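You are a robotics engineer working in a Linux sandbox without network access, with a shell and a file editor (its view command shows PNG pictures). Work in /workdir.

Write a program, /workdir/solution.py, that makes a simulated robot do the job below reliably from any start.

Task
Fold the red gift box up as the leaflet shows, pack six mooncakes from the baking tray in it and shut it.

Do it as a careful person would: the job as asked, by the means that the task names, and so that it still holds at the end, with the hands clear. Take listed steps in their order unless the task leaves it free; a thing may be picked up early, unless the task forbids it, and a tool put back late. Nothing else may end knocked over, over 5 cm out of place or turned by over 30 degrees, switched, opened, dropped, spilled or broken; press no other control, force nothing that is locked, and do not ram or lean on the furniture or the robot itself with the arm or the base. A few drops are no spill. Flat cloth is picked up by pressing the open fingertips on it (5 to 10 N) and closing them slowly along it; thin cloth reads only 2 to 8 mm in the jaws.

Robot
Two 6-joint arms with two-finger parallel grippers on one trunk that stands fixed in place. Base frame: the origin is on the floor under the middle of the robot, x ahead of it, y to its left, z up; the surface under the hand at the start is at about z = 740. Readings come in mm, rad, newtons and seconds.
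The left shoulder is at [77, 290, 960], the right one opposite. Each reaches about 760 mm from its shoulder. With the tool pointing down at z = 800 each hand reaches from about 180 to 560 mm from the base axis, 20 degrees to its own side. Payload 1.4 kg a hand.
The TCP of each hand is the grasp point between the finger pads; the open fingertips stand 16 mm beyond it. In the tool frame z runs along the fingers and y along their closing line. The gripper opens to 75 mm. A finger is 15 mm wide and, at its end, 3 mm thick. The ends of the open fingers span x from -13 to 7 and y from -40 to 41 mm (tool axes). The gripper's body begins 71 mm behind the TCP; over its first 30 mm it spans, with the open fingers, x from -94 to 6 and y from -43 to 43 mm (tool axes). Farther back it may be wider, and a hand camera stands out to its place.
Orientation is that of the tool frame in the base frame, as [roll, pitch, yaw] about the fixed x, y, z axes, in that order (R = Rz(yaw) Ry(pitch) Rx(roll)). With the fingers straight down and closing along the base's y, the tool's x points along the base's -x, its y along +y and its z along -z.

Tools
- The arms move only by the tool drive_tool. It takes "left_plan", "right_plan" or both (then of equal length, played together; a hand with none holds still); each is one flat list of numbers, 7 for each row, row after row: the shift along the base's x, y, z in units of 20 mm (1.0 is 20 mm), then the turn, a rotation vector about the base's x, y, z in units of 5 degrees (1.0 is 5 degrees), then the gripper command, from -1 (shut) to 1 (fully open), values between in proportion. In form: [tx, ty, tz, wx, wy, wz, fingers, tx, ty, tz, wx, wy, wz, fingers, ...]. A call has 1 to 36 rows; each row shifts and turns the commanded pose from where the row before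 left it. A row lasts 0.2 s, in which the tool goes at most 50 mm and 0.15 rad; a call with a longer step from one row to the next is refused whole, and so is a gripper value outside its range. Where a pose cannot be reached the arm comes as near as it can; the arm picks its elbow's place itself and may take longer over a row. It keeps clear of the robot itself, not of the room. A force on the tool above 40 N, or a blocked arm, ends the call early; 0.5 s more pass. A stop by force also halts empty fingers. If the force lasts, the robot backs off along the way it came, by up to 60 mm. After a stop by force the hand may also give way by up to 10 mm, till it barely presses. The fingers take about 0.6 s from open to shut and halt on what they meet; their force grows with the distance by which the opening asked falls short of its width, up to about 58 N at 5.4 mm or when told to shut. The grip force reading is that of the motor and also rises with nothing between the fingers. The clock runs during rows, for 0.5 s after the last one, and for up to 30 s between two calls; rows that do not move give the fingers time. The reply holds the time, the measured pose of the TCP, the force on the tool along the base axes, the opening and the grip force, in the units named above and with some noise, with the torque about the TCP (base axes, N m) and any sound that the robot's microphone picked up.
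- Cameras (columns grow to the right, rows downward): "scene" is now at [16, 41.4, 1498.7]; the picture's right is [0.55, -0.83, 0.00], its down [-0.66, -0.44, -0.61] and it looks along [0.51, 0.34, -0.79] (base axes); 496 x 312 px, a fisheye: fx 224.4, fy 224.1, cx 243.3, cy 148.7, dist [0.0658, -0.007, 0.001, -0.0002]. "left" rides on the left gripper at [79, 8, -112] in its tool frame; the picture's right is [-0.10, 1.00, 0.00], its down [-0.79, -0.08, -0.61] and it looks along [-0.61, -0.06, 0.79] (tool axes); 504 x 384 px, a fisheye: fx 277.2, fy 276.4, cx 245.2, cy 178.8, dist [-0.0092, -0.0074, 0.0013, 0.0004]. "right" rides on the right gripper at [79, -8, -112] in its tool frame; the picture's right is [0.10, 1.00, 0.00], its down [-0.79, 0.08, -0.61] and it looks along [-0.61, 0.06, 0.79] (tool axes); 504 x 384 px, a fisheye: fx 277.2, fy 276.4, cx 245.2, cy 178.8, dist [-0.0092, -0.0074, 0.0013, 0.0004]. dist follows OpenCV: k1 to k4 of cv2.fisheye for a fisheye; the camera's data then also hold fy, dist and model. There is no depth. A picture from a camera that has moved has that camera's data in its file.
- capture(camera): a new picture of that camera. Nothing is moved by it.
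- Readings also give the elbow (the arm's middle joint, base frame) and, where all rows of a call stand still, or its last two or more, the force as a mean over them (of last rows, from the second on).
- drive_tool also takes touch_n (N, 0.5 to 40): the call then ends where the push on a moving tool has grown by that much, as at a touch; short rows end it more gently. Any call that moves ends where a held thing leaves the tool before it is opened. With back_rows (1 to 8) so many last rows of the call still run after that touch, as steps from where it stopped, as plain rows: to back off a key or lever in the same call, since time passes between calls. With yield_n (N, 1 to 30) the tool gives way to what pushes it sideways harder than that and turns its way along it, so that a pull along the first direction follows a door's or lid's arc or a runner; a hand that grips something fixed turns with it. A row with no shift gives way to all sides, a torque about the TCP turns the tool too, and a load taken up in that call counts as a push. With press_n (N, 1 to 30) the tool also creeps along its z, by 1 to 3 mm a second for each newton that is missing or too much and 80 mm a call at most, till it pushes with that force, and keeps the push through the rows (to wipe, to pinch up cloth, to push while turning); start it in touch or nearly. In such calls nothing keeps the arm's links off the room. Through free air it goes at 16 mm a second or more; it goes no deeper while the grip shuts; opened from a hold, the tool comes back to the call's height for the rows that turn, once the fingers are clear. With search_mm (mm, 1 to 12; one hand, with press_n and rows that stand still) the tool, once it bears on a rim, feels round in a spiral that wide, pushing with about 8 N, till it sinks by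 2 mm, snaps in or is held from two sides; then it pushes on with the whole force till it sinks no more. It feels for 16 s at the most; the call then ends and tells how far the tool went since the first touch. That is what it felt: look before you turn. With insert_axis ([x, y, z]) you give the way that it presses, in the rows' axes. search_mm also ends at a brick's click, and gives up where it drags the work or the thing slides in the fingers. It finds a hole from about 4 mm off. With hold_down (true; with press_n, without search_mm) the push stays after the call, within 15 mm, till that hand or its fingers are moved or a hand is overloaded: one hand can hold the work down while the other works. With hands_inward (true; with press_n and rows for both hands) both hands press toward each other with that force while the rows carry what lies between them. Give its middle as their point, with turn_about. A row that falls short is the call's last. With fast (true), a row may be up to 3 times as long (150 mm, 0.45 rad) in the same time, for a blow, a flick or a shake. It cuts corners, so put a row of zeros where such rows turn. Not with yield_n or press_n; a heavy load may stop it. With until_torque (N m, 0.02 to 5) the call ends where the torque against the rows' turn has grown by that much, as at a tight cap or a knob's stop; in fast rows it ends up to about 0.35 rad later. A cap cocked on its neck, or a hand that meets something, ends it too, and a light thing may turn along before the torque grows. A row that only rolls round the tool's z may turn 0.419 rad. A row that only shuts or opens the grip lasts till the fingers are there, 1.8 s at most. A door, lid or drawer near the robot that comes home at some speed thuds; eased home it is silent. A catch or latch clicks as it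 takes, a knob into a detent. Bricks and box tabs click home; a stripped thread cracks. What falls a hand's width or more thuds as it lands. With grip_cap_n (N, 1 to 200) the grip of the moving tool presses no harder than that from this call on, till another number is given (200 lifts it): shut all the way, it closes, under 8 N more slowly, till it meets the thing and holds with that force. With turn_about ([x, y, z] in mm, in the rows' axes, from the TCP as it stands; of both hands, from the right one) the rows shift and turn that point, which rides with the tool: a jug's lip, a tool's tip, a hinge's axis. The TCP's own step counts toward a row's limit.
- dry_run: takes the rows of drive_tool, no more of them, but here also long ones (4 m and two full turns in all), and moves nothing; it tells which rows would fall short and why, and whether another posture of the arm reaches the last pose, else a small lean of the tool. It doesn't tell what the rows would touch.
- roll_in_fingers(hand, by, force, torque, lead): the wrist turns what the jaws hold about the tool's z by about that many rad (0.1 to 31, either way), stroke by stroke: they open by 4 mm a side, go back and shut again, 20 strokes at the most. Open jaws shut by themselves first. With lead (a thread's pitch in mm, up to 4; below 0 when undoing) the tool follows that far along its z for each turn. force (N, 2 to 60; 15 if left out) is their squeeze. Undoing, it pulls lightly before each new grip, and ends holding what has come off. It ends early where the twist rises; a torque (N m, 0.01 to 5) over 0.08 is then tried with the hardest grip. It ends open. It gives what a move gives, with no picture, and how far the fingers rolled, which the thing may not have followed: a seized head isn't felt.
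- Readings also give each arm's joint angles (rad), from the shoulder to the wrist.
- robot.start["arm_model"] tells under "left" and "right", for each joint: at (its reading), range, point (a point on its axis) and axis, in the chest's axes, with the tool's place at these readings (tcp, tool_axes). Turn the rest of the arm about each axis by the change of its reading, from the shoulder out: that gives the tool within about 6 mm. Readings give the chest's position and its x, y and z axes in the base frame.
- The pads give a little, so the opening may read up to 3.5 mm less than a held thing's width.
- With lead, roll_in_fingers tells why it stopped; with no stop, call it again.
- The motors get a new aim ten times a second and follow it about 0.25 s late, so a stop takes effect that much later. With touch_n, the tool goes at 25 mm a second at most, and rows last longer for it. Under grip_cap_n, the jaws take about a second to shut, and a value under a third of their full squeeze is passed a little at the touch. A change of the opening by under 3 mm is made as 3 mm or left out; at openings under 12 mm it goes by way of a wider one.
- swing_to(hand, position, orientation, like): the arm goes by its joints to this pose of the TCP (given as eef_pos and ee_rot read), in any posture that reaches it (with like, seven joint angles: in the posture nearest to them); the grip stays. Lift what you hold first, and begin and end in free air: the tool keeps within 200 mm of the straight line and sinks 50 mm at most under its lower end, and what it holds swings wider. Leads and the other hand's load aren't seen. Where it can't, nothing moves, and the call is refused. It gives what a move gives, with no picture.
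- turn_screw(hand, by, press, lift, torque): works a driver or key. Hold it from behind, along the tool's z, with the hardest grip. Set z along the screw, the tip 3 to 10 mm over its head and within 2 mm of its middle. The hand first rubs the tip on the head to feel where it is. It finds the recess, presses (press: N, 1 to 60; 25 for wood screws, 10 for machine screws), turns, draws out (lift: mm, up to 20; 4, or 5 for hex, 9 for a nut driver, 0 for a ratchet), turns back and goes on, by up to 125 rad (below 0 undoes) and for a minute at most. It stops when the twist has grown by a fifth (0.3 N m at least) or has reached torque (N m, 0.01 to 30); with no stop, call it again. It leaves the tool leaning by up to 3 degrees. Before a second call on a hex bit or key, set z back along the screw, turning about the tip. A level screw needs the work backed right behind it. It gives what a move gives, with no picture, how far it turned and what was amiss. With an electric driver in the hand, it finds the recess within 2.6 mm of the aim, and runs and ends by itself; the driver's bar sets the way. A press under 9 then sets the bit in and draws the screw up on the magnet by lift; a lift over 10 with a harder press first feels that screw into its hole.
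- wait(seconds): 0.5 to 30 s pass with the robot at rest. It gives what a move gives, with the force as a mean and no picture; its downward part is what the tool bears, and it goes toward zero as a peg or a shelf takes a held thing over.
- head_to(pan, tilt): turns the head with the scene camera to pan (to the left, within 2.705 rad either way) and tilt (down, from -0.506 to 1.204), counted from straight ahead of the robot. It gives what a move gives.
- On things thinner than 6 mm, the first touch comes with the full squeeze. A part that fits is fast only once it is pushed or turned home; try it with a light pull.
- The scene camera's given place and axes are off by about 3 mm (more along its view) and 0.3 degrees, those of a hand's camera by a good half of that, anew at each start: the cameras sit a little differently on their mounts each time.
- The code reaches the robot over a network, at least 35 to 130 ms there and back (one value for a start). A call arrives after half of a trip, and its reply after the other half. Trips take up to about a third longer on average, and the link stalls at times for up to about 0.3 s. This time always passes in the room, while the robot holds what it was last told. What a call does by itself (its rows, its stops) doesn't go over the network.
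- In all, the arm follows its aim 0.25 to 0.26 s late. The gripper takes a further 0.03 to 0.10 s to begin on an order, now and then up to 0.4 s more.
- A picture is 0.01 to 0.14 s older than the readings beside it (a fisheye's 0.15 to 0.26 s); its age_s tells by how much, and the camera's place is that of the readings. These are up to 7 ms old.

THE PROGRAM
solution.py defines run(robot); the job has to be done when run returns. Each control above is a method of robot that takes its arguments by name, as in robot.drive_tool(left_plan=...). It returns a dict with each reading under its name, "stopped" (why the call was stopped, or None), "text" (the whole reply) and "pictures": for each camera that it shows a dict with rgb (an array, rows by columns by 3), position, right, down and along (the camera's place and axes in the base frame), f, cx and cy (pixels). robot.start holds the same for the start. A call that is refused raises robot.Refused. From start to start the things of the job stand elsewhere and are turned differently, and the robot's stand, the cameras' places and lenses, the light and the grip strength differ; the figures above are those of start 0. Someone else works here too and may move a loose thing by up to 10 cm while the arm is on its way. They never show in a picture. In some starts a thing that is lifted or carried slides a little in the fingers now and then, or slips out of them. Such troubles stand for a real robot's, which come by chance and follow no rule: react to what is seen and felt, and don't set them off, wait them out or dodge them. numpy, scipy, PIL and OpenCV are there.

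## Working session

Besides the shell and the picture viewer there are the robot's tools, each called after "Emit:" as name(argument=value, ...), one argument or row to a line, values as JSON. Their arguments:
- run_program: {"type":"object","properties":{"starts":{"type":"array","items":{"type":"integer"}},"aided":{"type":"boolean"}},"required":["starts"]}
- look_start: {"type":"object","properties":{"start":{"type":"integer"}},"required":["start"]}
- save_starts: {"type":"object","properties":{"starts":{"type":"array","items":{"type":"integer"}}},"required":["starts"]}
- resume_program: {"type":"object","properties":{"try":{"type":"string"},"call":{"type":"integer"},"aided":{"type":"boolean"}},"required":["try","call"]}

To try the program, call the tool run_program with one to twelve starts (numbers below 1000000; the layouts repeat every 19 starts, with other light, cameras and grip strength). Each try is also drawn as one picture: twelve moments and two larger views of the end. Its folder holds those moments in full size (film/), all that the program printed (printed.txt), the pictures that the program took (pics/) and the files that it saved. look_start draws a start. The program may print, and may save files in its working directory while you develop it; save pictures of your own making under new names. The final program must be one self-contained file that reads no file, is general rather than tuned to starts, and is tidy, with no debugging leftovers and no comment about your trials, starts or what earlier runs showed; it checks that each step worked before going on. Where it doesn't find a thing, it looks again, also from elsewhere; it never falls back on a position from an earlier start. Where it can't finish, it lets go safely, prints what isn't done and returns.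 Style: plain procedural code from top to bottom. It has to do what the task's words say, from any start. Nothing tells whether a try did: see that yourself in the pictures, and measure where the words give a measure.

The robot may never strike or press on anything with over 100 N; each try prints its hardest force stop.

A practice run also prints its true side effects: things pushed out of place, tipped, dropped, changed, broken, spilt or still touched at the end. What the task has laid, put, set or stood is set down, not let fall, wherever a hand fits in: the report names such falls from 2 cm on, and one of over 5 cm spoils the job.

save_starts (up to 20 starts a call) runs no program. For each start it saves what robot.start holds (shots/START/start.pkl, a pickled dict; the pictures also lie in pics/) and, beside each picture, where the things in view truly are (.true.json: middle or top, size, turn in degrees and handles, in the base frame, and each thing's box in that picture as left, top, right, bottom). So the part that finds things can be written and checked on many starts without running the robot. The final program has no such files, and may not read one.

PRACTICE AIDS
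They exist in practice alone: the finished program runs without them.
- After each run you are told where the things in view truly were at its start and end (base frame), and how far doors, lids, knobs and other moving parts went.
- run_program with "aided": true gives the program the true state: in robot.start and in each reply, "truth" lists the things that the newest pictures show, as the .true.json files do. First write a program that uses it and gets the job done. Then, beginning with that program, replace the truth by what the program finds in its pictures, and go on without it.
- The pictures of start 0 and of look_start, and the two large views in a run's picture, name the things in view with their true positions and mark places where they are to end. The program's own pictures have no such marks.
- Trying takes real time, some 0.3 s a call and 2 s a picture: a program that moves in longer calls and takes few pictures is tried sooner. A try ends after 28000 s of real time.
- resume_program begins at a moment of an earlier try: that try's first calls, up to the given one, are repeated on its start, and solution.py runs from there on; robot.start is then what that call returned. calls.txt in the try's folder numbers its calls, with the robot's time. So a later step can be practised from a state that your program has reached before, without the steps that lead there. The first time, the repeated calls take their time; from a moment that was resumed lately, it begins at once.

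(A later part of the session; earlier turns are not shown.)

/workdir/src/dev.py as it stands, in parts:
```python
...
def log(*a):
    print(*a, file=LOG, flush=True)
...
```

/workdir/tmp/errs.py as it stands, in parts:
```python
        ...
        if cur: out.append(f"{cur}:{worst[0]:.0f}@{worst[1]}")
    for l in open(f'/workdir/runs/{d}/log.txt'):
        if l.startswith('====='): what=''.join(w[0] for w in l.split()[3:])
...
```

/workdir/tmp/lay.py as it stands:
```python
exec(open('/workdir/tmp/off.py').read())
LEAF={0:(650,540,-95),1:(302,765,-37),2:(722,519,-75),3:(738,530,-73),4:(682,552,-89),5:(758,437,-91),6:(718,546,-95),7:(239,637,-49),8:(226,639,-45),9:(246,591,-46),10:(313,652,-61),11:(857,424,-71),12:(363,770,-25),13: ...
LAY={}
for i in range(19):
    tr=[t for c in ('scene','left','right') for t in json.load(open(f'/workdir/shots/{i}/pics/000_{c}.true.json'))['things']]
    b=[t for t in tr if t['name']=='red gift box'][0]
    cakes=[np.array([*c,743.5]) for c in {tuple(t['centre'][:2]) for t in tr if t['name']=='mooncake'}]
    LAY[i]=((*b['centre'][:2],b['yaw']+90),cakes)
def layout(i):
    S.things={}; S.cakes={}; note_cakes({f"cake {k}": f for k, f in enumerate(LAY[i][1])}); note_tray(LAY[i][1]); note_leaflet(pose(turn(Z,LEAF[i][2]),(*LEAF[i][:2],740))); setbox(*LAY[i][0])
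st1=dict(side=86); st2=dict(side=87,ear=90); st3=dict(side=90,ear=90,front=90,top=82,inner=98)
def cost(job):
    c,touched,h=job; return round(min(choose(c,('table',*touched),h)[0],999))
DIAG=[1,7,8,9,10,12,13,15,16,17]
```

View /workdir/runs/081_start7/pics/000_scene.png

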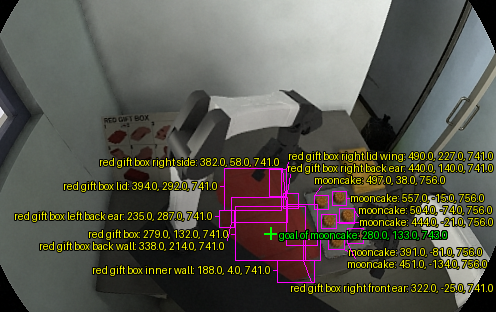

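```bash
cd /workdir/tmp; sleep 240; cut -c1-900 d1.txt d2.txt
```

```text
(no output)
```

```bash
cd /workdir/tmp; sleep 200; cut -c1-900 d1.txt d2.txt; ps aux --sort=-%cpu | head -4 | cut -c1-150; free -m | head -2
```

```text
7 (279, 132, 54)  mrfs:inf lls:43 lrs[>(390, 170, 10)]dral(353, 157, 54)c0[>(390, 170, 10)]shol(363, 146, 29)c0:4 flsu:3 frsu[>(350, 250, 25)]shil(350, 250, 25)c0:6 flbei:11 frbei:37 flfei[>(360, 190, 15)]shil(360, 190, 15)c0:16 frfei:13 sfw:22 rfwoe[>(405, 190, 35)]shil(405, 190, 35)c0:13 pth:0 pth:3 sbw:14 slw:28 flw[>(325, 140, 20)]shil(325, 140, 20)c0:11 srw:21 frw:10 rbw:20 ff[>(325, 110, 48)]shil(325, 110, 48)c0:3 mrfc:22 pm1:22r16 pm2:15r32 pm3:9r0 pm4:9l0 pm5:9l16 pm6:9r8 sl:15 pld:0 327s
1 (365, 271, 16)  mrfs[>(370, 230, 35)]shol(376, 240, 25)c0[>(370, 230, 35)]shol(373, 245, 35)c0[>(370, 230, 35)]dral(370, 230, 35)c0:23 lls:18 lrs:7 flsu:4 frsu:16 flbei:16 frbei:34 flfei:33 frfei:12 sfw:21 rfwoe:31 pth:0 pth:0 sbw:10 slw:0 flw[>(360, 190, 20)]shil(360, 190, 20)c0:19 srw[>(290, 270, 0)]shil(290, 270, 0)c0:9 frw:6 rbw[>(355, 200, 20)]shil(355, 200, 20)c0:11 ff[>(365, 170, 38)]shil(365, 170, 38)c0:5 mrfc:18 pm1:17l16 pm2:17l24 pm3:17r32 pm4:14r32 pm5:14r32 pm6:9l8 sl:18 pld:3 315s
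USER       PID %CPU %MEM    VSZ   RSS TTY      STAT START   TIME COMMAND
               total        used        free      shared  buff/cache   available
Mem:            3984         650        3295          13         264        3333
```

```bash
pkill -f dream.py; cd /workdir; cp -r src src_082; (nohup sh -c 'for i in 1 2 3 4 5 6; do sleep 200; uptime; done' > tmp/load.txt 2>&1 &)
```

```text
(no output)
```

Emit:
run_program(
  starts=[3,7,1,13,2,9],
  aided=true,
)

```text
start 3: the program ran to its end; ended at 1296 s after 557 calls; force stops 0; side effects: none; picture: runs/082_start3/film.png
truly, at the start (base frame, mm): red gift box middle [357.0, 171.0, 741.0], turned -82.0 degrees; mooncake middle [305.0, -79.0, 756.0], turned 96.0 degrees; red gift box inside top [359.0, 171.0, 743.0], turned -82.0 degrees; mooncake middle [394.0, -149.0, 756.0], turned 147.0 degrees; mooncake middle [464.0, -61.0, 756.0], turned 164.0 degrees; mooncake middle [473.0, -140.0, 756.0], turned -179.0 degrees; mooncake middle [385.0, -70.0, 756.0], turned 130.0 degrees; mooncake middle [314.0, -158.0, 756.0], turned 113.0 degrees; red gift box front wall middle [257.0, 156.0, 741.0], turned to -0.0 degrees (shut 90.0, open 0.0); red gift box wall top middle [229.0, 152.0, 741.0], turned to -0.0 degrees (shut 90.0, open 0.0); red gift box inner wall middle [202.0, 148.0, 741.0], turned to -0.0 degrees (shut 90.0, open 0.0); red gift box right front ear middle [274.0, 31.0, 741.0], turned to -0.0 degrees (shut 90.0, open 0.0); red gift box right side middle [375.0, 46.0, 741.0], turned to 0.0 degrees (shut 90.0, open 0.0); red gift box back wall middle [457.0, 186.0, 741.0], turned to -0.0 degrees (shut 90.0, open 0.0); red gift box left front ear middle [237.0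, 281.0, 741.0], turned to -0.0 degrees (shut 90.0, open 0.0); red gift box left side middle [339.0, 296.0, 741.0], turned to 0.0 degrees (shut 90.0, open 0.0)
truly, at the end (base frame, mm): red gift box middle [369.0, 129.0, 741.0], turned -58.0 degrees; mooncake middle [305.0, -79.0, 756.0], turned 96.0 degrees; red gift box inside top [370.0, 130.0, 743.0], turned -58.0 degrees; mooncake middle [394.0, -149.0, 756.0], turned 147.0 degrees; mooncake middle [464.0, -61.0, 756.0], turned 164.0 degrees; mooncake middle [473.0, -140.0, 756.0], turned -179.0 degrees; mooncake middle [385.0, -70.0, 756.0], turned 130.0 degrees; mooncake middle [314.0, -158.0, 756.0], turned 113.0 degrees; red gift box left lid wing middle [482.0, 308.0, 795.0], turned to 101.7 degrees (shut 90.0, open 0.0); red gift box left side middle [316.0, 216.0, 766.0], turned to 90.2 degrees (shut 90.0, open 0.0); red gift box left back ear middle [394.0, 232.0, 766.0], turned to 86.2 degrees (shut 90.0, open 0.0); baking tray middle [389.0, -109.0, 746.0], turned -84.0 degrees; red gift box lid middle [533.0, 230.0, 776.0], turned to -0.3 degrees (shut 90.0, open 0.0); red gift box back wall middle [454.0, 182.0, 749.0], turned to 17.0 degrees (shut 90.0, open 0.0); red gift box wall top middle [306.0, 91.0, 791.0], turned to 80.6 degrees (shut 90.0, open 0.0); yellow t-shirt middle [616.0, -312.0, 752.0], its own corners (two of the hem, then the upper outer ends) [[491.0, -241.0, 742.0], [504.0, -238.0, 752.0], [592.0, -322.0, 756.0], [597.0, -338.0, 745.0]], the middle of its top edge [518.0, -383.0, 749.0], 25% lying open
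truly, parts that move: red gift box front wall turns from 90 (shut) to 0 (open) degrees: -0 at the start, -0 to 90.8 on the way, 89.5 at the end; red gift box wall top turns from 90 (shut) to 0 (open) degrees: -0 at the start, -0.1 to 96.9 on the way, 80.6 at the end; red gift box inner wall turns from 90 (shut) to 0 (open) degrees: -0 at the start, -0 to 110.5 on the way, 98.4 at the end; red gift box right front ear turns from 90 (shut) to 0 (open) degrees: -0 at the start, -23.1 to 158.8 on the way, 89.6 at the end; red gift box right side turns from 90 (shut) to 0 (open) degrees: 0 at the start, 0 to 144.4 on the way, 88.9 at the end; red gift box back wall turns from 90 (shut) to 0 (open) degrees: -0 at the start, -2.1 to 49.6 on the way, 17 at the end; red gift box left front ear turns from 90 (shut) to 0 (open) degrees: -0 at the start, -20.3 to 164.2 on the way, 89.6 at the end; red gift box left side turns from 90 (shut) to 0 (open) degrees: 0 at the start, 0 to 143.3 on the way, 90.2 at the end
Broken off while folding the right front ear in: a panel has moved.
Broken off while rolling the front wall over the ears: a stroke was cut short.
Broken off while rolling the front wall over the ears: a stroke was cut short.
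Broken off while rolling the front wall over the ears: a stroke was cut short.
Broken off while starting the right wing: a panel has moved.
Broken off while folding the left front ear in: no pose of the hands fits.
Broken off while folding the left front ear in: no pose of the hands fits.
Broken off while folding the left front ear in: no pose of the hands fits.
Broken off while folding the left front ear in: no pose of the hands fits.
Broken off while folding the left front ear in: no pose of the hands fits.

start 7: the program ran to its end; ended at 1774 s after 818 calls; force stops 0; side effects: none; picture: runs/082_start7/film.png
truly, at the start (base frame, mm): red gift box middle [279.0, 132.0, 741.0], turned -36.0 degrees; mooncake middle [444.0, -21.0, 756.0], turned 172.0 degrees; red gift box inside top [280.0, 133.0, 743.0], turned -36.0 degrees; mooncake middle [391.0, -81.0, 756.0], turned 138.0 degrees; mooncake middle [497.0, 38.0, 756.0], turned -154.0 degrees; mooncake middle [451.0, -134.0, 756.0], turned 155.0 degrees; mooncake middle [557.0, -15.0, 756.0], turned -137.0 degrees; mooncake middle [504.0, -74.0, 756.0], turned -171.0 degrees; red gift box back wall middle [338.0, 214.0, 741.0], turned to -0.0 degrees (shut 90.0, open 0.0); red gift box right front ear middle [322.0, -25.0, 741.0], turned to -0.0 degrees (shut 90.0, open 0.0); red gift box right back ear middle [440.0, 140.0, 741.0], turned to 0.0 degrees (shut 90.0, open 0.0); red gift box lid middle [394.0, 292.0, 741.0], turned to 0.0 degrees (shut 90.0, open 0.0); red gift box right side middle [382.0, 58.0, 741.0], turned to 0.0 degrees (shut 90.0, open 0.0); red gift box right lid wing middle [490.0, 227.0, 741.0], turned to 0.0 degrees (shut 90.0, open 0.0); red gift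 box left back ear middle [235.0, 287.0, 741.0], turned to 0.0 degrees (shut 90.0, open 0.0); red gift box inner wall middle [188.0, 4.0, 741.0], turned to -0.0 degrees (shut 90.0, open 0.0)
truly, at the end (base frame, mm): red gift box middle [368.0, 199.0, 741.0], turned -59.0 degrees; mooncake middle [445.0, -22.0, 756.0], turned 172.0 degrees; red gift box inside top [369.0, 200.0, 743.0], turned -59.0 degrees; mooncake middle [392.0, -82.0, 756.0], turned 138.0 degrees; mooncake middle [509.0, 40.0, 756.0], turned -156.0 degrees; mooncake middle [451.0, -135.0, 756.0], turned 155.0 degrees; mooncake middle [558.0, -16.0, 756.0], turned -137.0 degrees; mooncake middle [505.0, -76.0, 756.0], turned -171.0 degrees; red gift box left side middle [316.0, 286.0, 766.0], turned to 89.0 degrees (shut 90.0, open 0.0); red gift box left lid wing middle [472.0, 386.0, 801.0], turned to 55.1 degrees (shut 90.0, open 0.0); red gift box left back ear middle [394.0, 301.0, 766.0], turned to 87.1 degrees (shut 90.0, open 0.0); gift box leaflet middle [239.0, 638.0, 873.0], turned -49.0 degrees; red gift box left front ear middle [270.0, 225.0, 767.0], turned to 95.4 degrees (shut 90.0, open 0.0); red gift box inner wall middle [293.0, 154.0, 789.0], turned to 63.4 degrees (shut 90.0, open 0.0); red gift box back wall middle [454.0, 250.0, 750.0], turned to 19.4 degrees (shut 90.0, open 0.0); red gift box lid middle [530.0, 295.0, 786.0], turned to 3.8 degrees (shut 90.0, open 0.0)
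truly, parts that move: red gift box back wall turns from 90 (shut) to 0 (open) degrees: -0 at the start, -4.2 to 57.6 on the way, 19.4 at the end; red gift box right front ear turns from 90 (shut) to 0 (open) degrees: -0 at the start, -12.6 to 162.8 on the way, 94.3 at the end; red gift box right back ear turns from 90 (shut) to 0 (open) degrees: 0 at the start, -12.6 to 161.2 on the way, 90.7 at the end; red gift box lid turns from 90 (shut) to 0 (open) degrees: 0 at the start, -1 to 17.2 on the way, 3.8 at the end; red gift box right side turns from 90 (shut) to 0 (open) degrees: 0 at the start, 0 to 140.6 on the way, 84.9 at the end; red gift box right lid wing turns from 90 (shut) to 0 (open) degrees: 0 at the start, 0 to 1.3 on the way, 1.1 at the end; red gift box left back ear turns from 90 (shut) to 0 (open) degrees: 0 at the start, -35.6 to 157.2 on the way, 87.1 at the end; red gift box inner wall turns from 90 (shut) to 0 (open) degrees: -0 at the start, -0 to 109.7 on the way, 63.4 at the end
Broken off while folding the right back ear in: a stroke was cut short.
Broken off while rolling the front wall over the ears: a stroke was cut short.
Broken off while pressing the tabs home: a panel has moved.
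Broken off while pressing the tabs home: a panel has moved.
Broken off while starting the back wall: a panel has moved.
Broken off while rolling the front wall over the ears: a panel has moved.
Broken off while folding the left wing: a panel has moved.
Broken off while rolling the front wall over the ears: a stroke was cut short.
Broken off while rolling the front wall over the ears: a stroke was cut short.
Broken off while rolling the front wall over the ears: a panel has moved.

start 1: the program ran to its end; ended at 1221 s after 610 calls; force stops 0; side effects: none; picture: runs/082_start1/film.png
truly, at the start (base frame, mm): red gift box middle [365.0, 271.0, 741.0], turned -74.0 degrees; mooncake middle [495.0, -54.0, 756.0], turned -115.0 degrees; red gift box inside top [366.0, 272.0, 743.0], turned -74.0 degrees; mooncake middle [454.0, 15.0, 756.0], turned -81.0 degrees; mooncake middle [523.0, 56.0, 756.0], turned -64.0 degrees; mooncake middle [564.0, -13.0, 756.0], turned -98.0 degrees; mooncake middle [605.0, -82.0, 756.0], turned -132.0 degrees; mooncake middle [536.0, -122.0, 756.0], turned -149.0 degrees; red gift box right side middle [399.0, 150.0, 741.0], turned to 0.0 degrees (shut 90.0, open 0.0); red gift box right front ear middle [300.0, 122.0, 741.0], turned to -0.0 degrees (shut 90.0, open 0.0); red gift box front wall middle [267.0, 244.0, 741.0], turned to -0.0 degrees (shut 90.0, open 0.0); red gift box wall top middle [240.0, 236.0, 741.0], turned to -0.0 degrees (shut 90.0, open 0.0); red gift box inner wall middle [214.0, 229.0, 741.0], turned to -0.0 degrees (shut 90.0, open 0.0); red gift box right back ear middle [496.0, 178.0, 741.0], turned to 0.0 degrees (shut 90.0, open 0.0); red gift box back wall middle [462.0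, 299.0, 741.0], turned to -0.0 degrees (shut 90.0, open 0.0); red gift box left side middle [330.0, 393.0, 741.0], turned to 0.0 degrees (shut 90.0, open 0.0)
truly, at the end (base frame, mm): red gift box middle [346.0, 180.0, 742.0], turned -46.0 degrees; mooncake middle [495.0, -54.0, 756.0], turned -115.0 degrees; red gift box inside top [347.0, 181.0, 743.0], turned -46.0 degrees; mooncake middle [485.0, 12.0, 756.0], turned -82.0 degrees; mooncake middle [523.0, 56.0, 756.0], turned -64.0 degrees; mooncake middle [564.0, -13.0, 756.0], turned -98.0 degrees; mooncake middle [605.0, -82.0, 756.0], turned -132.0 degrees; mooncake middle [536.0, -122.0, 756.0], turned -149.0 degrees; red gift box left back ear middle [348.0, 285.0, 766.0], turned to 86.3 degrees (shut 90.0, open 0.0); red gift box left side middle [275.0, 253.0, 766.0], turned to 90.5 degrees (shut 90.0, open 0.0); red gift box left lid wing middle [409.0, 403.0, 742.0], turned to 1.2 degrees (shut 90.0, open 0.0); red gift box left front ear middle [244.0, 181.0, 766.0], turned to 91.2 degrees (shut 90.0, open 0.0); red gift box back wall middle [419.0, 251.0, 742.0], turned to -0.0 degrees (shut 90.0, open 0.0); red gift box lid middle [487.0, 318.0, 742.0], turned to -0.0 degrees (shut 90.0, open 0.0); red gift box inner wall middle [287.0, 123.0, 791.0], turned to 61.1 degrees (shut 90.0, open 0.0); red gift box right back ear middle [452.0, 177.0, 769.0], turned to 88.3 degrees (shut 90.0, open 0.0)
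truly, parts that move: red gift box right side turns from 90 (shut) to 0 (open) degrees: 0 at the start, 0 to 139 on the way, 84.2 at the end; red gift box right front ear turns from 90 (shut) to 0 (open) degrees: -0 at the start, -9.3 to 163.9 on the way, 96.1 at the end; red gift box front wall turns from 90 (shut) to 0 (open) degrees: -0 at the start, -0 to 91.2 on the way, 51.5 at the end; red gift box wall top turns from 90 (shut) to 0 (open) degrees: -0 at the start, -0 to 97.1 on the way, 55.3 at the end; red gift box inner wall turns from 90 (shut) to 0 (open) degrees: -0 at the start, -0 to 109.9 on the way, 61.1 at the end; red gift box right back ear turns from 90 (shut) to 0 (open) degrees: 0 at the start, -9.3 to 158.8 on the way, 88.3 at the end; red gift box back wall turns from 90 (shut) to 0 (open) degrees: -0 at the start, -2.3 to 11 on the way, -0 at the end; red gift box left side turns from 90 (shut) to 0 (open) degrees: 0 at the start, 0 to 151.2 on the way, 90.5 at the end
Broken off while lifting the left side: a panel has moved.
Broken off while pressing the tabs home: a panel has moved.
Broken off while rolling the front wall over the ears: a stroke was cut short.
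Broken off while rolling the front wall over the ears: a stroke was cut short.
Broken off while rolling the front wall over the ears: a stroke was cut short.
Broken off while rolling the front wall over the ears: a stroke was cut short.
Broken off while rolling the front wall over the ears: a stroke was cut short.

start 13: the program ran to its end; ended at 1091 s after 476 calls; force stops 1, the hardest at 40 N; side effects: none; picture: runs/082_start13/film.png
truly, at the start (base frame, mm): red gift box middle [252.0, 163.0, 741.0], turned -54.0 degrees; mooncake middle [496.0, -74.0, 756.0], turned -81.0 degrees; red gift box inside top [254.0, 164.0, 743.0], turned -54.0 degrees; mooncake middle [443.0, -133.0, 756.0], turned -98.0 degrees; mooncake middle [503.0, -187.0, 756.0], turned -132.0 degrees; mooncake middle [383.0, -80.0, 756.0], turned -64.0 degrees; mooncake middle [556.0, -127.0, 756.0], turned -115.0 degrees; mooncake middle [437.0, -20.0, 756.0], turned -47.0 degrees; red gift box right side middle [326.0, 60.0, 741.0], turned to 0.0 degrees (shut 90.0, open 0.0); red gift box front wall middle [170.0, 104.0, 741.0], turned to -0.0 degrees (shut 90.0, open 0.0); red gift box right front ear middle [243.0, 1.0, 741.0], turned to -0.0 degrees (shut 90.0, open 0.0); red gift box wall top middle [148.0, 88.0, 741.0], turned to -0.0 degrees (shut 90.0, open 0.0); red gift box inner wall middle [125.0, 72.0, 741.0], turned to -0.0 degrees (shut 90.0, open 0.0); red gift box right back ear middle [408.0, 119.0, 741.0], turned to 0.0 degrees (shut 90.0, open 0.0); red gift box back wall middle [335.0, 222.0, 741.0], turned to -0.0 degrees (shut 90.0, open 0.0); red gift box left side middle [179.0, 265.0, 741.0], turned to 0.0 degrees (shut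 90.0, open 0.0)
truly, at the end (base frame, mm): red gift box middle [421.0, 159.0, 748.0], turned -54.0 degrees; mooncake middle [497.0, -74.0, 756.0], turned -81.0 degrees; red gift box inside top [423.0, 160.0, 750.0], turned -54.0 degrees; mooncake middle [444.0, -134.0, 756.0], turned -98.0 degrees; mooncake middle [503.0, -187.0, 756.0], turned -132.0 degrees; mooncake middle [384.0, -80.0, 756.0], turned -64.0 degrees; mooncake middle [557.0, -128.0, 756.0], turned -115.0 degrees; mooncake middle [438.0, -21.0, 756.0], turned -47.0 degrees; red gift box left side middle [361.0, 243.0, 768.0], turned to 88.0 degrees (shut 90.0, open 0.0); red gift box left back ear middle [437.0, 264.0, 769.0], turned to 89.0 degrees (shut 90.0, open 0.0); gift box leaflet middle [282.0, 681.0, 873.0], turned -57.0 degrees; red gift box left lid wing middle [517.0, 370.0, 742.0], turned to 1.3 degrees (shut 90.0, open 0.0); red gift box inner wall middle [347.0, 110.0, 809.0], turned to 31.2 degrees (shut 90.0, open 0.0); baking tray middle [470.0, -104.0, 746.0], turned 48.0 degrees; red gift box wall top middle [333.0, 98.0, 790.0], turned to 55.8 degrees (shut 90.0, open 0.0); red gift box back wall middle [504.0, 218.0, 748.0], turned to 0.2 degrees (shut 90.0, open 0.0)
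truly, parts that move: red gift box right side turns from 90 (shut) to 0 (open) degrees: 0 at the start, 0 to 140.2 on the way, 83.9 at the end; red gift box front wall turns from 90 (shut) to 0 (open) degrees: -0 at the start, -0 to 91.3 on the way, 49.3 at the end; red gift box right front ear turns from 90 (shut) to 0 (open) degrees: -0 at the start, -11.8 to 160.6 on the way, 89.5 at the end; red gift box wall top turns from 90 (shut) to 0 (open) degrees: -0 at the start, -0 to 97.5 on the way, 55.8 at the end; red gift box inner wall turns from 90 (shut) to 0 (open) degrees: -0 at the start, -0 to 58.4 on the way, 31.2 at the end; red gift box right back ear turns from 90 (shut) to 0 (open) degrees: 0 at the start, -11.7 to 154.8 on the way, 71.5 at the end; red gift box back wall turns from 90 (shut) to 0 (open) degrees: -0 at the start, -5.2 to 11 on the way, 0.2 at the end; red gift box left side turns from 90 (shut) to 0 (open) degrees: 0 at the start, 0 to 147 on the way, 88 at the end
Broken off while lifting the left side: a panel has moved.
Broken off while lifting the left side: a panel has moved.
Broken off while folding the right back ear in: a stroke was cut short.
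Broken off while folding the right back ear in: a stroke was cut short.
Broken off while rolling the front wall over the ears: a stroke was cut short.
Broken off while rolling the front wall over the ears: a stroke was cut short.
Broken off while rolling the front wall over the ears: a panel has moved.
Broken off while rolling the front wall over the ears: a panel has moved.
Broken off while rolling the front wall over the ears: a panel has moved.
Broken off while rolling the front wall over the ears: a stroke was cut short.

start 2: the program ran to its end; ended at 177 s after 58 calls; force stops 0; side effects: none; picture: runs/082_start2/film.png
truly, at the start (base frame, mm): red gift box middle [438.0, 181.0, 741.0], turned -72.0 degrees; mooncake middle [402.0, -154.0, 756.0], turned 135.0 degrees; red gift box inside top [439.0, 182.0, 743.0], turned -72.0 degrees; mooncake middle [322.0, -145.0, 756.0], turned 101.0 degrees; mooncake middle [410.0, -74.0, 756.0], turned 118.0 degrees; mooncake middle [330.0, -66.0, 756.0], turned 84.0 degrees; mooncake middle [489.0, -82.0, 756.0], turned 152.0 degrees; mooncake middle [481.0, -162.0, 756.0], turned 169.0 degrees; baking tray middle [406.0, -114.0, 746.0], turned -96.0 degrees; red gift box inner wall middle [289.0, 133.0, 741.0], turned to -0.0 degrees (shut 90.0, open 0.0); red gift box wall top middle [315.0, 142.0, 741.0], turned to -0.0 degrees (shut 90.0, open 0.0); red gift box front wall middle [341.0, 150.0, 741.0], turned to -0.0 degrees (shut 90.0, open 0.0); red gift box right front ear middle [379.0, 30.0, 741.0], turned to -0.0 degrees (shut 90.0, open 0.0); red gift box left front ear middle [302.0, 270.0, 741.0], turned to -0.0 degrees (shut 90.0, open 0.0); red gift box right side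 middle [476.0, 61.0, 741.0], turned to 0.0 degrees (shut 90.0, open 0.0); yellow t-shirt middle [616.0, -312.0, 752.0], its own corners (two of the hem, then the upper outer ends) [[491.0, -241.0, 742.0], [504.0, -238.0, 752.0], [592.0, -322.0, 756.0], [597.0, -338.0, 745.0]], the middle of its top edge [518.0, -383.0, 749.0], 25% lying open
truly, at the end (base frame, mm): red gift box middle [438.0, 181.0, 741.0], turned -72.0 degrees; mooncake middle [402.0, -154.0, 756.0], turned 135.0 degrees; red gift box inside top [439.0, 182.0, 743.0], turned -72.0 degrees; mooncake middle [322.0, -145.0, 756.0], turned 101.0 degrees; mooncake middle [410.0, -74.0, 756.0], turned 118.0 degrees; mooncake middle [330.0, -66.0, 756.0], turned 84.0 degrees; mooncake middle [489.0, -82.0, 756.0], turned 152.0 degrees; mooncake middle [481.0, -162.0, 756.0], turned 169.0 degrees; red gift box left front ear middle [302.0, 270.0, 741.0], turned to -0.0 degrees (shut 90.0, open 0.0); red gift box left side middle [399.0, 301.0, 741.0], turned to 0.0 degrees (shut 90.0, open 0.0); red gift box left back ear middle [495.0, 332.0, 741.0], turned to 0.0 degrees (shut 90.0, open 0.0); baking tray middle [406.0, -114.0, 746.0], turned -96.0 degrees; red gift box front wall middle [341.0, 150.0, 741.0], turned to -0.0 degrees (shut 90.0, open 0.0); red gift box wall top middle [315.0, 142.0, 741.0], turned to -0.0 degrees (shut 90.0, open 0.0); red gift box inner wall middle [289.0, 133.0, 741.0], turned to -0.0 degrees (shut 90.0, open 0.0); red gift box left lid wing middle [593.0, 352.0, 741.0], turned to 0.0 degrees (shut 90.0, open 0.0)
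truly, parts that move: red gift box inner wall turns from 90 (shut) to 0 (open) degrees: -0 at the start, -0 to -0 on the way, -0 at the end; red gift box wall top turns from 90 (shut) to 0 (open) degrees: -0 at the start, -0 to -0 on the way, -0 at the end; red gift box front wall turns from 90 (shut) to 0 (open) degrees: -0 at the start, -0 to -0 on the way, -0 at the end; red gift box right front ear turns from 90 (shut) to 0 (open) degrees: -0 at the start, -0 to -0 on the way, -0 at the end; red gift box left front ear turns from 90 (shut) to 0 (open) degrees: -0 at the start, -0 to -0 on the way, -0 at the end; red gift box right side turns from 90 (shut) to 0 (open) degrees: 0 at the start, 0 to 0 on the way, 0 at the end; red gift box left side turns from 90 (shut) to 0 (open) degrees: 0 at the start, 0 to 0 on the way, 0 at the end; red gift box left back ear turns from 90 (shut) to 0 (open) degrees: 0 at the start, 0 to 0 on the way, 0 at the end
Broken off while lifting the left side: a panel has moved.
Broken off while lifting the left side: a panel has moved.
Broken off while lifting the left side: a panel has moved.
Broken off while lifting the left side: a panel has moved.
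Broken off while lifting the left side: a panel has moved.
Broken off while lifting the left side: a panel has moved.

start 9: the program ran to its end; ended at 1636 s after 699 calls; force stops 0; side effects: mooncake broken; mooncake broken; picture: runs/082_start9/film.png
truly, at the start (base frame, mm): red gift box middle [385.0, 110.0, 741.0], turned -25.0 degrees; mooncake middle [613.0, -220.0, 756.0], turned -133.0 degrees; red gift box inside top [386.0, 112.0, 743.0], turned -25.0 degrees; mooncake middle [668.0, -162.0, 756.0], turned -116.0 degrees; mooncake middle [555.0, -166.0, 756.0], turned -99.0 degrees; mooncake middle [497.0, -111.0, 756.0], turned -65.0 degrees; mooncake middle [552.0, -52.0, 756.0], turned -48.0 degrees; mooncake middle [610.0, -107.0, 756.0], turned -82.0 degrees; red gift box left front ear middle [227.0, 71.0, 741.0], turned to -0.0 degrees (shut 90.0, open 0.0); red gift box front wall middle [342.0, 19.0, 741.0], turned to -0.0 degrees (shut 90.0, open 0.0); red gift box left side middle [271.0, 164.0, 741.0], turned to 0.0 degrees (shut 90.0, open 0.0); red gift box wall top middle [330.0, -6.0, 741.0], turned to -0.0 degrees (shut 90.0, open 0.0); red gift box inner wall middle [318.0, -31.0, 741.0], turned to -0.0 degrees (shut 90.0, open 0.0); red gift box left back ear middle [314.0, 255.0, 741.0], turned to 0.0 degrees (shut 90.0, open 0.0); red gift box back wall middle [428.0, 202.0, 741.0], turned to -0.0 degrees (shut 90.0, open 0.0); red gift box right front ear middle [455.0, -36.0, 741.0], turned to -0.0 degrees (shut 90.0, open 0.0)
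truly, at the end (base frame, mm): red gift box middle [383.0, 147.0, 741.0], turned -53.0 degrees; mooncake middle [369.0, 208.0, 755.0], turned 176.0 degrees; red gift box inside top [385.0, 148.0, 743.0], turned -53.0 degrees; mooncake middle [616.0, -176.0, 756.0], turned -131.0 degrees; mooncake middle [555.0, -166.0, 756.0], turned -100.0 degrees; mooncake middle [497.0, -111.0, 756.0], turned -65.0 degrees; mooncake middle [552.0, -53.0, 756.0], turned -48.0 degrees; mooncake middle [610.0, -108.0, 756.0], turned -82.0 degrees; gift box leaflet middle [246.0, 591.0, 873.0], turned -46.0 degrees; red gift box left lid wing middle [462.0, 324.0, 825.0], turned to 100.9 degrees (shut 90.0, open 0.0); red gift box left side middle [322.0, 227.0, 766.0], turned to 90.2 degrees (shut 90.0, open 0.0); red gift box left back ear middle [397.0, 250.0, 766.0], turned to 88.6 degrees (shut 90.0, open 0.0); red gift box lid flap middle [573.0, 291.0, 867.0], turned to 50.9 degrees (shut 90.0, open 0.0); red gift box lid middle [524.0, 254.0, 808.0], turned to -0.3 degrees (shut 90.0, open 0.0); red gift box back wall middle [461.0, 206.0, 755.0], turned to 33.7 degrees (shut 90.0, open 0.0); red gift box wall top middle [325.0, 102.0, 791.0], turned to 89.7 degrees (shut 90.0, open 0.0)
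truly, parts that move: red gift box left front ear turns from 90 (shut) to 0 (open) degrees: -0 at the start, -68.4 to 163.3 on the way, 89.6 at the end; red gift box front wall turns from 90 (shut) to 0 (open) degrees: -0 at the start, -0 to 91 on the way, 89.4 at the end; red gift box left side turns from 90 (shut) to 0 (open) degrees: 0 at the start, 0 to 157.7 on the way, 90.2 at the end; red gift box wall top turns from 90 (shut) to 0 (open) degrees: -0 at the start, -0 to 97.5 on the way, 89.7 at the end; red gift box inner wall turns from 90 (shut) to 0 (open) degrees: -0 at the start, -0 to 108.3 on the way, 89.4 at the end; red gift box left back ear turns from 90 (shut) to 0 (open) degrees: 0 at the start, -68.4 to 158.2 on the way, 88.6 at the end; red gift box back wall turns from 90 (shut) to 0 (open) degrees: -0 at the start, -1.3 to 85.6 on the way, 33.7 at the end; red gift box right front ear turns from 90 (shut) to 0 (open) degrees: -0 at the start, -11.2 to 161.6 on the way, 89.6 at the end
Broken off while folding the left back ear in: a panel has moved.
Broken off while starting the right wing: a panel has moved.
Broken off while starting the right wing: a panel has moved.
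Broken off while raising the back wall: a panel has moved.
Broken off while packing mooncake 2: a stroke was cut short.
Broken off while packing mooncake 2: the cake has moved.
Broken off while packing mooncake 2: a stroke was cut short.
Broken off while packing mooncake 2: a stroke was cut short.
Broken off while packing mooncake 2: the cake has moved.
Broken off while packing mooncake 2: a stroke was cut short.
```

```bash
cat /workdir/tmp/load.txt; cd /workdir; grep -E 'alt|look' runs/082_start2/log.txt | sed -n '1,16p' | cut -c1-170
```

```text
 20:15:26 up 16:41,  0 users,  load average: 4.80, 3.30, 2.09
 20:18:46 up 16:44,  0 users,  load average: 2.27, 2.96, 2.21
 20:22:06 up 16:47,  0 users,  load average: 1.05, 2.00, 1.97
 20:25:26 up 16:51,  0 users,  load average: 1.21, 1.57, 1.80
 20:28:46 up 16:54,  0 users,  load average: 0.72, 1.15, 1.59
 20:32:06 up 16:57,  0 users,  load average: 0.99, 0.98, 1.43
#4 look scene n=279 ok=1.00 chi=1 mis=9215 box [436.6 190.6  17.9] err [-1.4  9.6 -0.1]  | 
#5 look left n=187 ok=0.99 chi=7 mis=78 box [436.4 187.   17.9] err [-1.6  6.  -0.1]  | 
   alt 2411 0.91 -> 2411 0.91 {'right side': 5}
#7 look left n=134 ok=0.91 chi=7 mis=2411 box [432.1 186.6  18. ] err [-5.9  5.6  0. ]  | 
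   alt 380 0.88 -> 380 0.88 {'left front ear': -5}
#9 look left n=94 ok=0.88 chi=4 mis=380 box [432.2 186.6  18. ] err [-5.8  5.6  0. ]  | 
   alt 357 0.92 -> 357 0.92 {'left front ear': -5}
#12 look right n=195 ok=0.92 chi=1 mis=357 box [432.2 186.9  18. ] err [-5.8  5.9  0. ]  | 
   alt 1024 0.94 -> 924 0.96 {'left front ear': -15}
#14 look right n=156 ok=0.94 chi=1 mis=1024 box [432.3 187.1  18. ] err [-5.7  6.1  0. ]  | 
#16 look scene n=276 ok=1.00 chi=0 mis=9128 box [432.4 187.   18. ] err [-5.6  6.   0. ]  | 
   alt 570 0.89 -> 362 0.97 {'right front ear': -20}
#18 look left n=105 ok=0.97 chi=1 mis=362 box [432.3 187.   18. ] err [-5.7  6.   0. ]  | 
#20 look scene n=276 ok=1.00 chi=0 mis=9127 box [432.9 187.1  18.1] err [-5.1  6.1  0.1]  | 
   alt 245 0.9 -> 41 1.0 {'right front ear': 0}
#22 look left n=102 ok=1.00 chi=1 mis=41 box [432.3 187.1  18.1] err [-5.7  6.1  0.1]  | 
```

```bash
cd /workdir/runs/082_start2; python3 -c "
import cv2,numpy as np
a=[cv2.imread(f) for f in ('v018_left.jpg','v022_left.jpg')]
cv2.imwrite('/workdir/tmp/a.png',cv2.resize(np.hstack(a),None,fx=.7,fy=.7,interpolation=cv2.INTER_AREA))"; cat /workdir/tmp/vt.py /workdir/tmp/t2.py | cut -c1-220
```

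```text
exec(open('/workdir/tmp/off.py').read())
sys.path.insert(0,'/workdir/tmp'); from wl import raw
def getview(d,n):
    st=sorted(glob.glob(f'/workdir/runs/{d}/state_*.pkl'))[0]; load_state(Fake,st)
    v,h,m,c,rgb=raw(d,n); view=SimpleNamespace(**v); view.rgb=rgb; view.hidden=np.unpackbits(h)[:rgb.shape[0]*rgb.shape[1]].reshape(rgb.shape[:2])>0
    S.mean,S.cov=m.copy(),c.astype(float); S.cov=(S.cov+S.cov.T)/2+1e-7*np.eye(110); return with_colours(view)
def draw(view,fit):
    im=cv2.resize(view.rgb[:,:,::-1],None,fx=2,fy=2,interpolation=cv2.INTER_CUBIC)
    for p,ok,l in zip(fit.pixels,fit.agree,fit.line): cv2.circle(im,tuple(np.round(2*p+.5).astype(int)),2,((255,255,0) if l else (0,255,0)) if ok else ((255,0,255) if l else (0,255,255)),-1)
    return im
def offs(t,lim=4): return ' '.join(f'{short(k)}={v:.0f}/{t[k]:.0f}' for k,v in bends().items() if k in t and abs(v-t[k])>lim)
def pics(d,cam=('left','right')): return [int(os.path.basename(f)[1:4]) for f in sorted(glob.glob(f'/workdir/runs/{d}/w*.pkl')) if any(c in f for c in cam)]
exec(open('/workdir/tmp/vt.py').read())
trace=lambda *a:0; log=print
ims=[]
for a in sys.argv[1:]:
    d,n=a.split(':'); d='080_start'+d if len(d)<3 else d; view=getview(d,int(n)); view.subject=S.mean[:3]
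    print(a, offs(view.truth,5)); prior=SimpleNamespace(mean=S.mean,cov=S.cov)
    b=suppose(view,prior,{}); ims.append(cv2.resize(draw(view,b.fit),(605,460),interpolation=cv2.INTER_AREA))
    print('  ',[(short(c),int(sightings(b.fit,[c]).sum()),len(sightings(b.fit,[c]))) for c in CREASES if len(sightings(b.fit,[c]))], round(b.misfit))
    t=suppose(view,prior,{k:v for k,v in view.truth.items() if k in CREASES and abs(v-bends()[k])>5}); print('   truth',round(t.misfit),round(t.agreement,2))
    S.mean,S.cov=prior.mean,prior.cov; recognise(view); print('   ->',offs(view.truth,5))
while len(ims)%2: ims.append(0*ims[0])
cv2.imwrite('/workdir/tmp/a.png',np.vstack([np.hstack(ims[i:i+2]) for i in range(0,len(ims),2)]))
```

View /workdir/tmp/a.png

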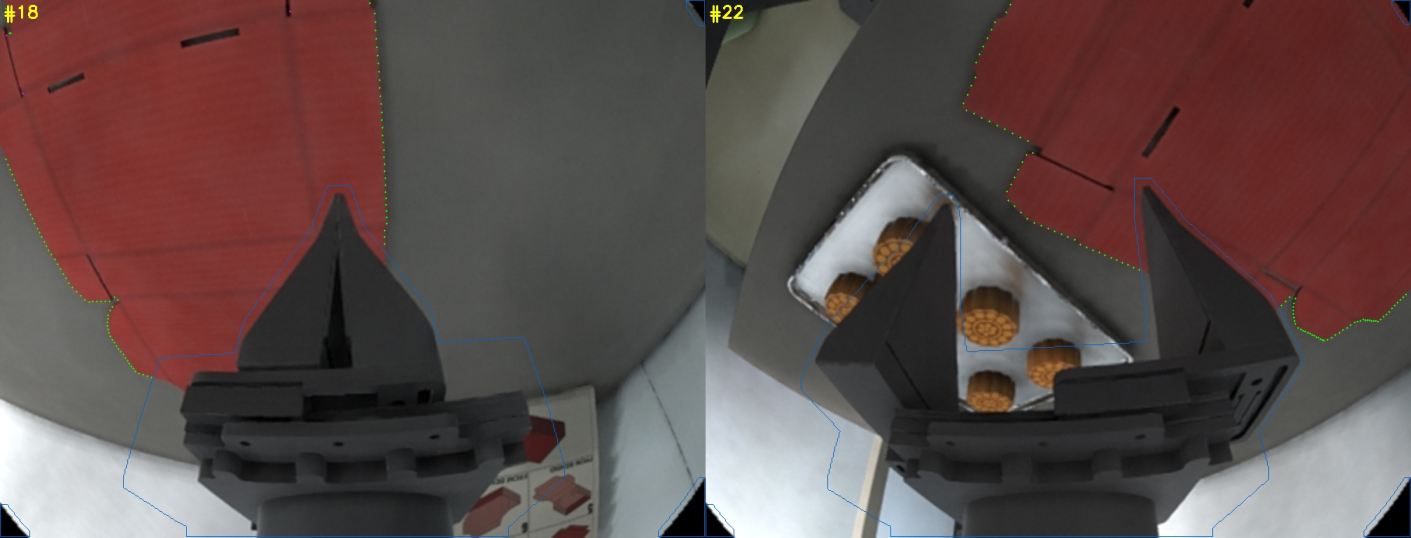

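```bash
cd /workdir; cat > s.sh <<'EOF'
#!/bin/bash
# s.sh dir [from-call] [to-call]: one line for each attempt
python3 - "$@" <<'PY'
import sys,re
d=sys.argv[1]; a=int(sys.argv[2]) if len(sys.argv)>2 else 0; b=int(sys.argv[3]) if len(sys.argv)>3 else 1e9
n=0; cur=None; out=[]; seen={}; start={}
def flush():
    if cur and a<=cur[1]<=b:
        ch=' '.join(f'{k}={v}' for k,v in seen.items() if abs(v-start.get(k,0))>=4)
        print(f'#{cur[1]}',cur[0],*cur[2],'|',ch,cur[3])
for l in open(f'/workdir/runs/{d}/log.txt'):
    m=re.match(r'#(\d+)',l)
    if m: n=int(m.group(1))
    if l.startswith('====='):
        flush(); start=dict(seen); cur=[''.join(w[0] for w in l.split()[1:] if w!='the'),n,[],'']
    elif cur:
        if l.startswith('TROUBLE'): cur[2].append(f'!{"".join(w[0] for w in l.split()[2:])}@{n}')
        elif l.startswith('MOVE'): cur[2].append('mv')
        elif l.startswith('UNSEEN'): cur[2].append('un')
        elif l.startswith('HEARD'): cur[2].append(l.split(None,2)[2].strip()[:14])
        elif ' look ' in l:
            for k,v in re.findall(r'(\w+)=(-?\d+)(?= |$)',l.split('|')[1]): seen[k]=int(v)
            m=re.search(r'OFF (.*?) \|',l); cur[3]=' '.join('~'+x for x in m.group(1).split() if abs(eval(x.split('=')[1].replace('/','-(')+')'))>8) if m else ''
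    if re.match(r'FINISHED|FAILED|\w*Error|Failed',l): flush(); cur=None; print(l.strip()[:100])
PY
EOF
chmod +x s.sh; for s in 3 7 1 13 9; do echo "== $s"; ./s.sh 082_start$s; done
```

```text
== 3
#16 mrfs |  
#16 lls |  
#29 lls | ls=12 
#45 lrs | ls=17 rs=12 
#61 flsu | ls=85 lfe=-8 lbe=-8 
#98 frsu | rs=86 rfe=-10 rbe=-10 
#134 flbei | ls=78 lbe=87 ~rfe=2/-10
#161 frbei | rs=75 rbe=89 
#190 flfei | ls=74 lfe=96 ~rfe=2/-10
#219 frfei !phm@224 |  
#226 frfei | rfe=92 
#251 sfw mv | rs=86 front=32 
#272 rfwoe !swcs@314 un un | ls=86 front=51 inner=5 top=54 
#326 rfwoe !swcs@362 un un | ls=90 inner=12 
#375 rfwoe !swcs@398 un un | lfe=89 inner=34 ~top=69/57 ~inner=14/34
#411 rfwoe un un | front=90 inner=108 top=70 ~top=50/70 ~inner=55/108
#448 pth |  ~top=87/70 ~inner=99/108
#460 pth | top=75 ~top=84/74 ~inner=96/106
#474 pth click, click | inner=98 top=81 
#488 sbw un un | back=20 
#507 slw | lw=52 
#516 flw | lw=102 
#539 srw mv !phm@544 un un |  
#552 flfei !pothf@552 |  
#553 flfei !pothf@553 |  
#554 flfei !pothf@554 |  
#555 flfei !pothf@555 |  
#556 flfei !pothf@556 |  
FAILED
== 7
#19 mrfs |  
#19 lls mv | ls=12 
#40 lrs mv mv | ls=17 rs=12 
#70 flsu | ls=88 lbe=-17 lfe=-17 
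#109 frsu | rs=16 
#141 frsu |  
#175 frsu |  
#209 frsu |  
#243 frsu | rs=84 
#292 flbei | ls=82 lbe=88 
#319 frbei !swcs@340 un |  
#348 frbei | rs=79 rbe=92 
#380 flfei un | lfe=96 
#414 frfei | rs=74 rfe=94 
#442 sfw | rs=84 front=31 
#454 rfwoe mv !swcs@511 un un | ls=89 lfe=90 rfe=88 front=52 inner=25 top=53 ~inner=38/25
#524 rfwoe un un | rs=89 front=90 inner=107 top=70 ~top=80/70 ~inner=92/107
#572 pth !phm@574 |  ~top=11/70 ~inner=89/107
#576 pth |  ~top=84/73 ~inner=96/107
#588 pth |  ~top=84/71 ~inner=96/109
#602 pth !phm@606 un un |  ~top=83/70 ~inner=96/108
#615 sbw !phm@617 |  ~top=50/70 ~lfe=120/90
#619 rfwoe !phm@621 |  ~top=46/70 ~inner=54/108
#623 sbw un un | back=24 ~top=42/70 ~inner=52/107
#640 slw mv | lw=54 back=20 
#658 flw !phm@662 un un |  ~top=54/70 ~inner=55/106 ~rfe=100/90
#683 flw | front=52 inner=63 top=53 lid=4 
#716 rfwoe mv !swcs@759 un un | lfe=96 rfe=95 
#771 rfwoe !swcs@802 un un | front=45 
#814 rfwoe !phm@816 |  ~inner=29/63
FAILED
== 1
#16 mrfs mv mv |  
#28 lls !phm@32 un un |  
#40 lls | ls=12 
#53 lrs | ls=17 rs=12 
#69 flsu | ls=90 lbe=-23 lfe=-23 
#103 frsu | rs=83 
#147 flbei | ls=83 lbe=88 
#174 frbei | rbe=90 
#202 flfei | lfe=93 
#234 frfei | rs=72 rfe=95 
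#262 sfw | rs=83 front=31 
#274 rfwoe un un | ls=91 rs=89 rfe=90 front=90 top=70 inner=106 ~inner=22/106
#345 pth |  ~top=84/72 ~inner=96/108
#357 pth |  ~top=84/71 ~inner=96/109
#371 pth |  ~top=98/70
#385 pth !phm@389 |  
#391 rfwoe !swcs@419 un un | rfe=95 top=56 inner=59 
#431 rfwoe !swcs@462 un un |  
#474 rfwoe !swcs@505 un un |  
#517 rfwoe !swcs@548 un un |  ~top=45/56 ~inner=68/57
#560 rfwoe mv !swcs@598 un un | inner=61 ~top=34/55 ~inner=82/61
FAILED
== 13
#19 mrfs mv |  
#25 lls !phm@33 un |  
#40 lls !phm@42 un |  
#47 lls | ls=12 
#60 lrs | ls=17 rs=12 
#76 flsu | ls=88 lbe=-14 lfe=-14 
#113 frsu | rs=84 
#153 flbei | ls=82 lbe=90 
#180 frbei !swcs@200 un | rbe=5 
#208 frbei !swcs@228 un un | rbe=18 
#239 frbei | rs=79 rbe=70 
#263 flfei mv | lfe=94 
#299 frfei | rfe=90 
#326 sfw | rs=84 front=31 
#338 rfwoe mv !swcs@381 un un | ls=88 lfe=90 front=52 inner=24 top=56 ~top=70/56 ~inner=6/24
#394 rfwoe !swcs@412 un un | inner=32 ~top=67/57 ~inner=6/32
#426 rfwoe !phm@429 |  ~top=66/57 ~inner=20/32
#431 rfwoe !phm@434 |  ~top=24/57 ~inner=67/32
#436 rfwoe !phm@438 |  ~top=19/57 ~inner=73/32
#440 rfwoe !swcs@463 un un |  ~top=10/56 ~inner=72/31
FAILED
== 9
#21 mrfs |  
#21 lls un | ls=12 
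#40 lrs | ls=17 rs=12 
#53 flsu | ls=94 lbe=-38 lfe=-38 ~lfe=-2/-38
#91 frsu | rs=83 ~lfe=-1/-38
#128 flbei !phm@133 |  
#135 flbei un | ls=88 lbe=89 
#170 frbei | rs=74 rbe=90 
#194 flfei mv un | lfe=94 
#237 frfei | rfe=91 
#261 sfw | rs=84 front=24 
#273 rfwoe mv click, click un un | rs=89 lfe=90 front=89 top=90 inner=89 
#334 sbw un un | back=10 
#351 slw | lw=52 
#360 flw | lw=101 
#387 srw mv !phm@392 un un |  
#403 srw mv !phm@405 un un |  
#418 srw mv | rw=53 
#436 frw | rw=103 
#470 rbw !phm@475 |  ~top=19/90
#477 rbw | back=36 ~top=21/90
#496 ff | flap=51 ~back=43/34 ~lid=-10/-0
#507 mrfc mv un un |  ~front=99/89 ~top=32/90
#524 pm1 |  ~top=32/90
#545 pm1 |  ~top=36/90
#570 pm2 !swcs@587 |  ~top=36/90
#590 pm2 !chm@597 |  ~top=36/90
#600 pm2 !swcs@615 un un |  ~top=35/90
#637 pm2 !swcs@643 |  ~top=35/90
#658 pm2 !chm@661 |  ~top=35/90
#676 pm2 !swcs@683 |  ~top=35/90
FAILED
```

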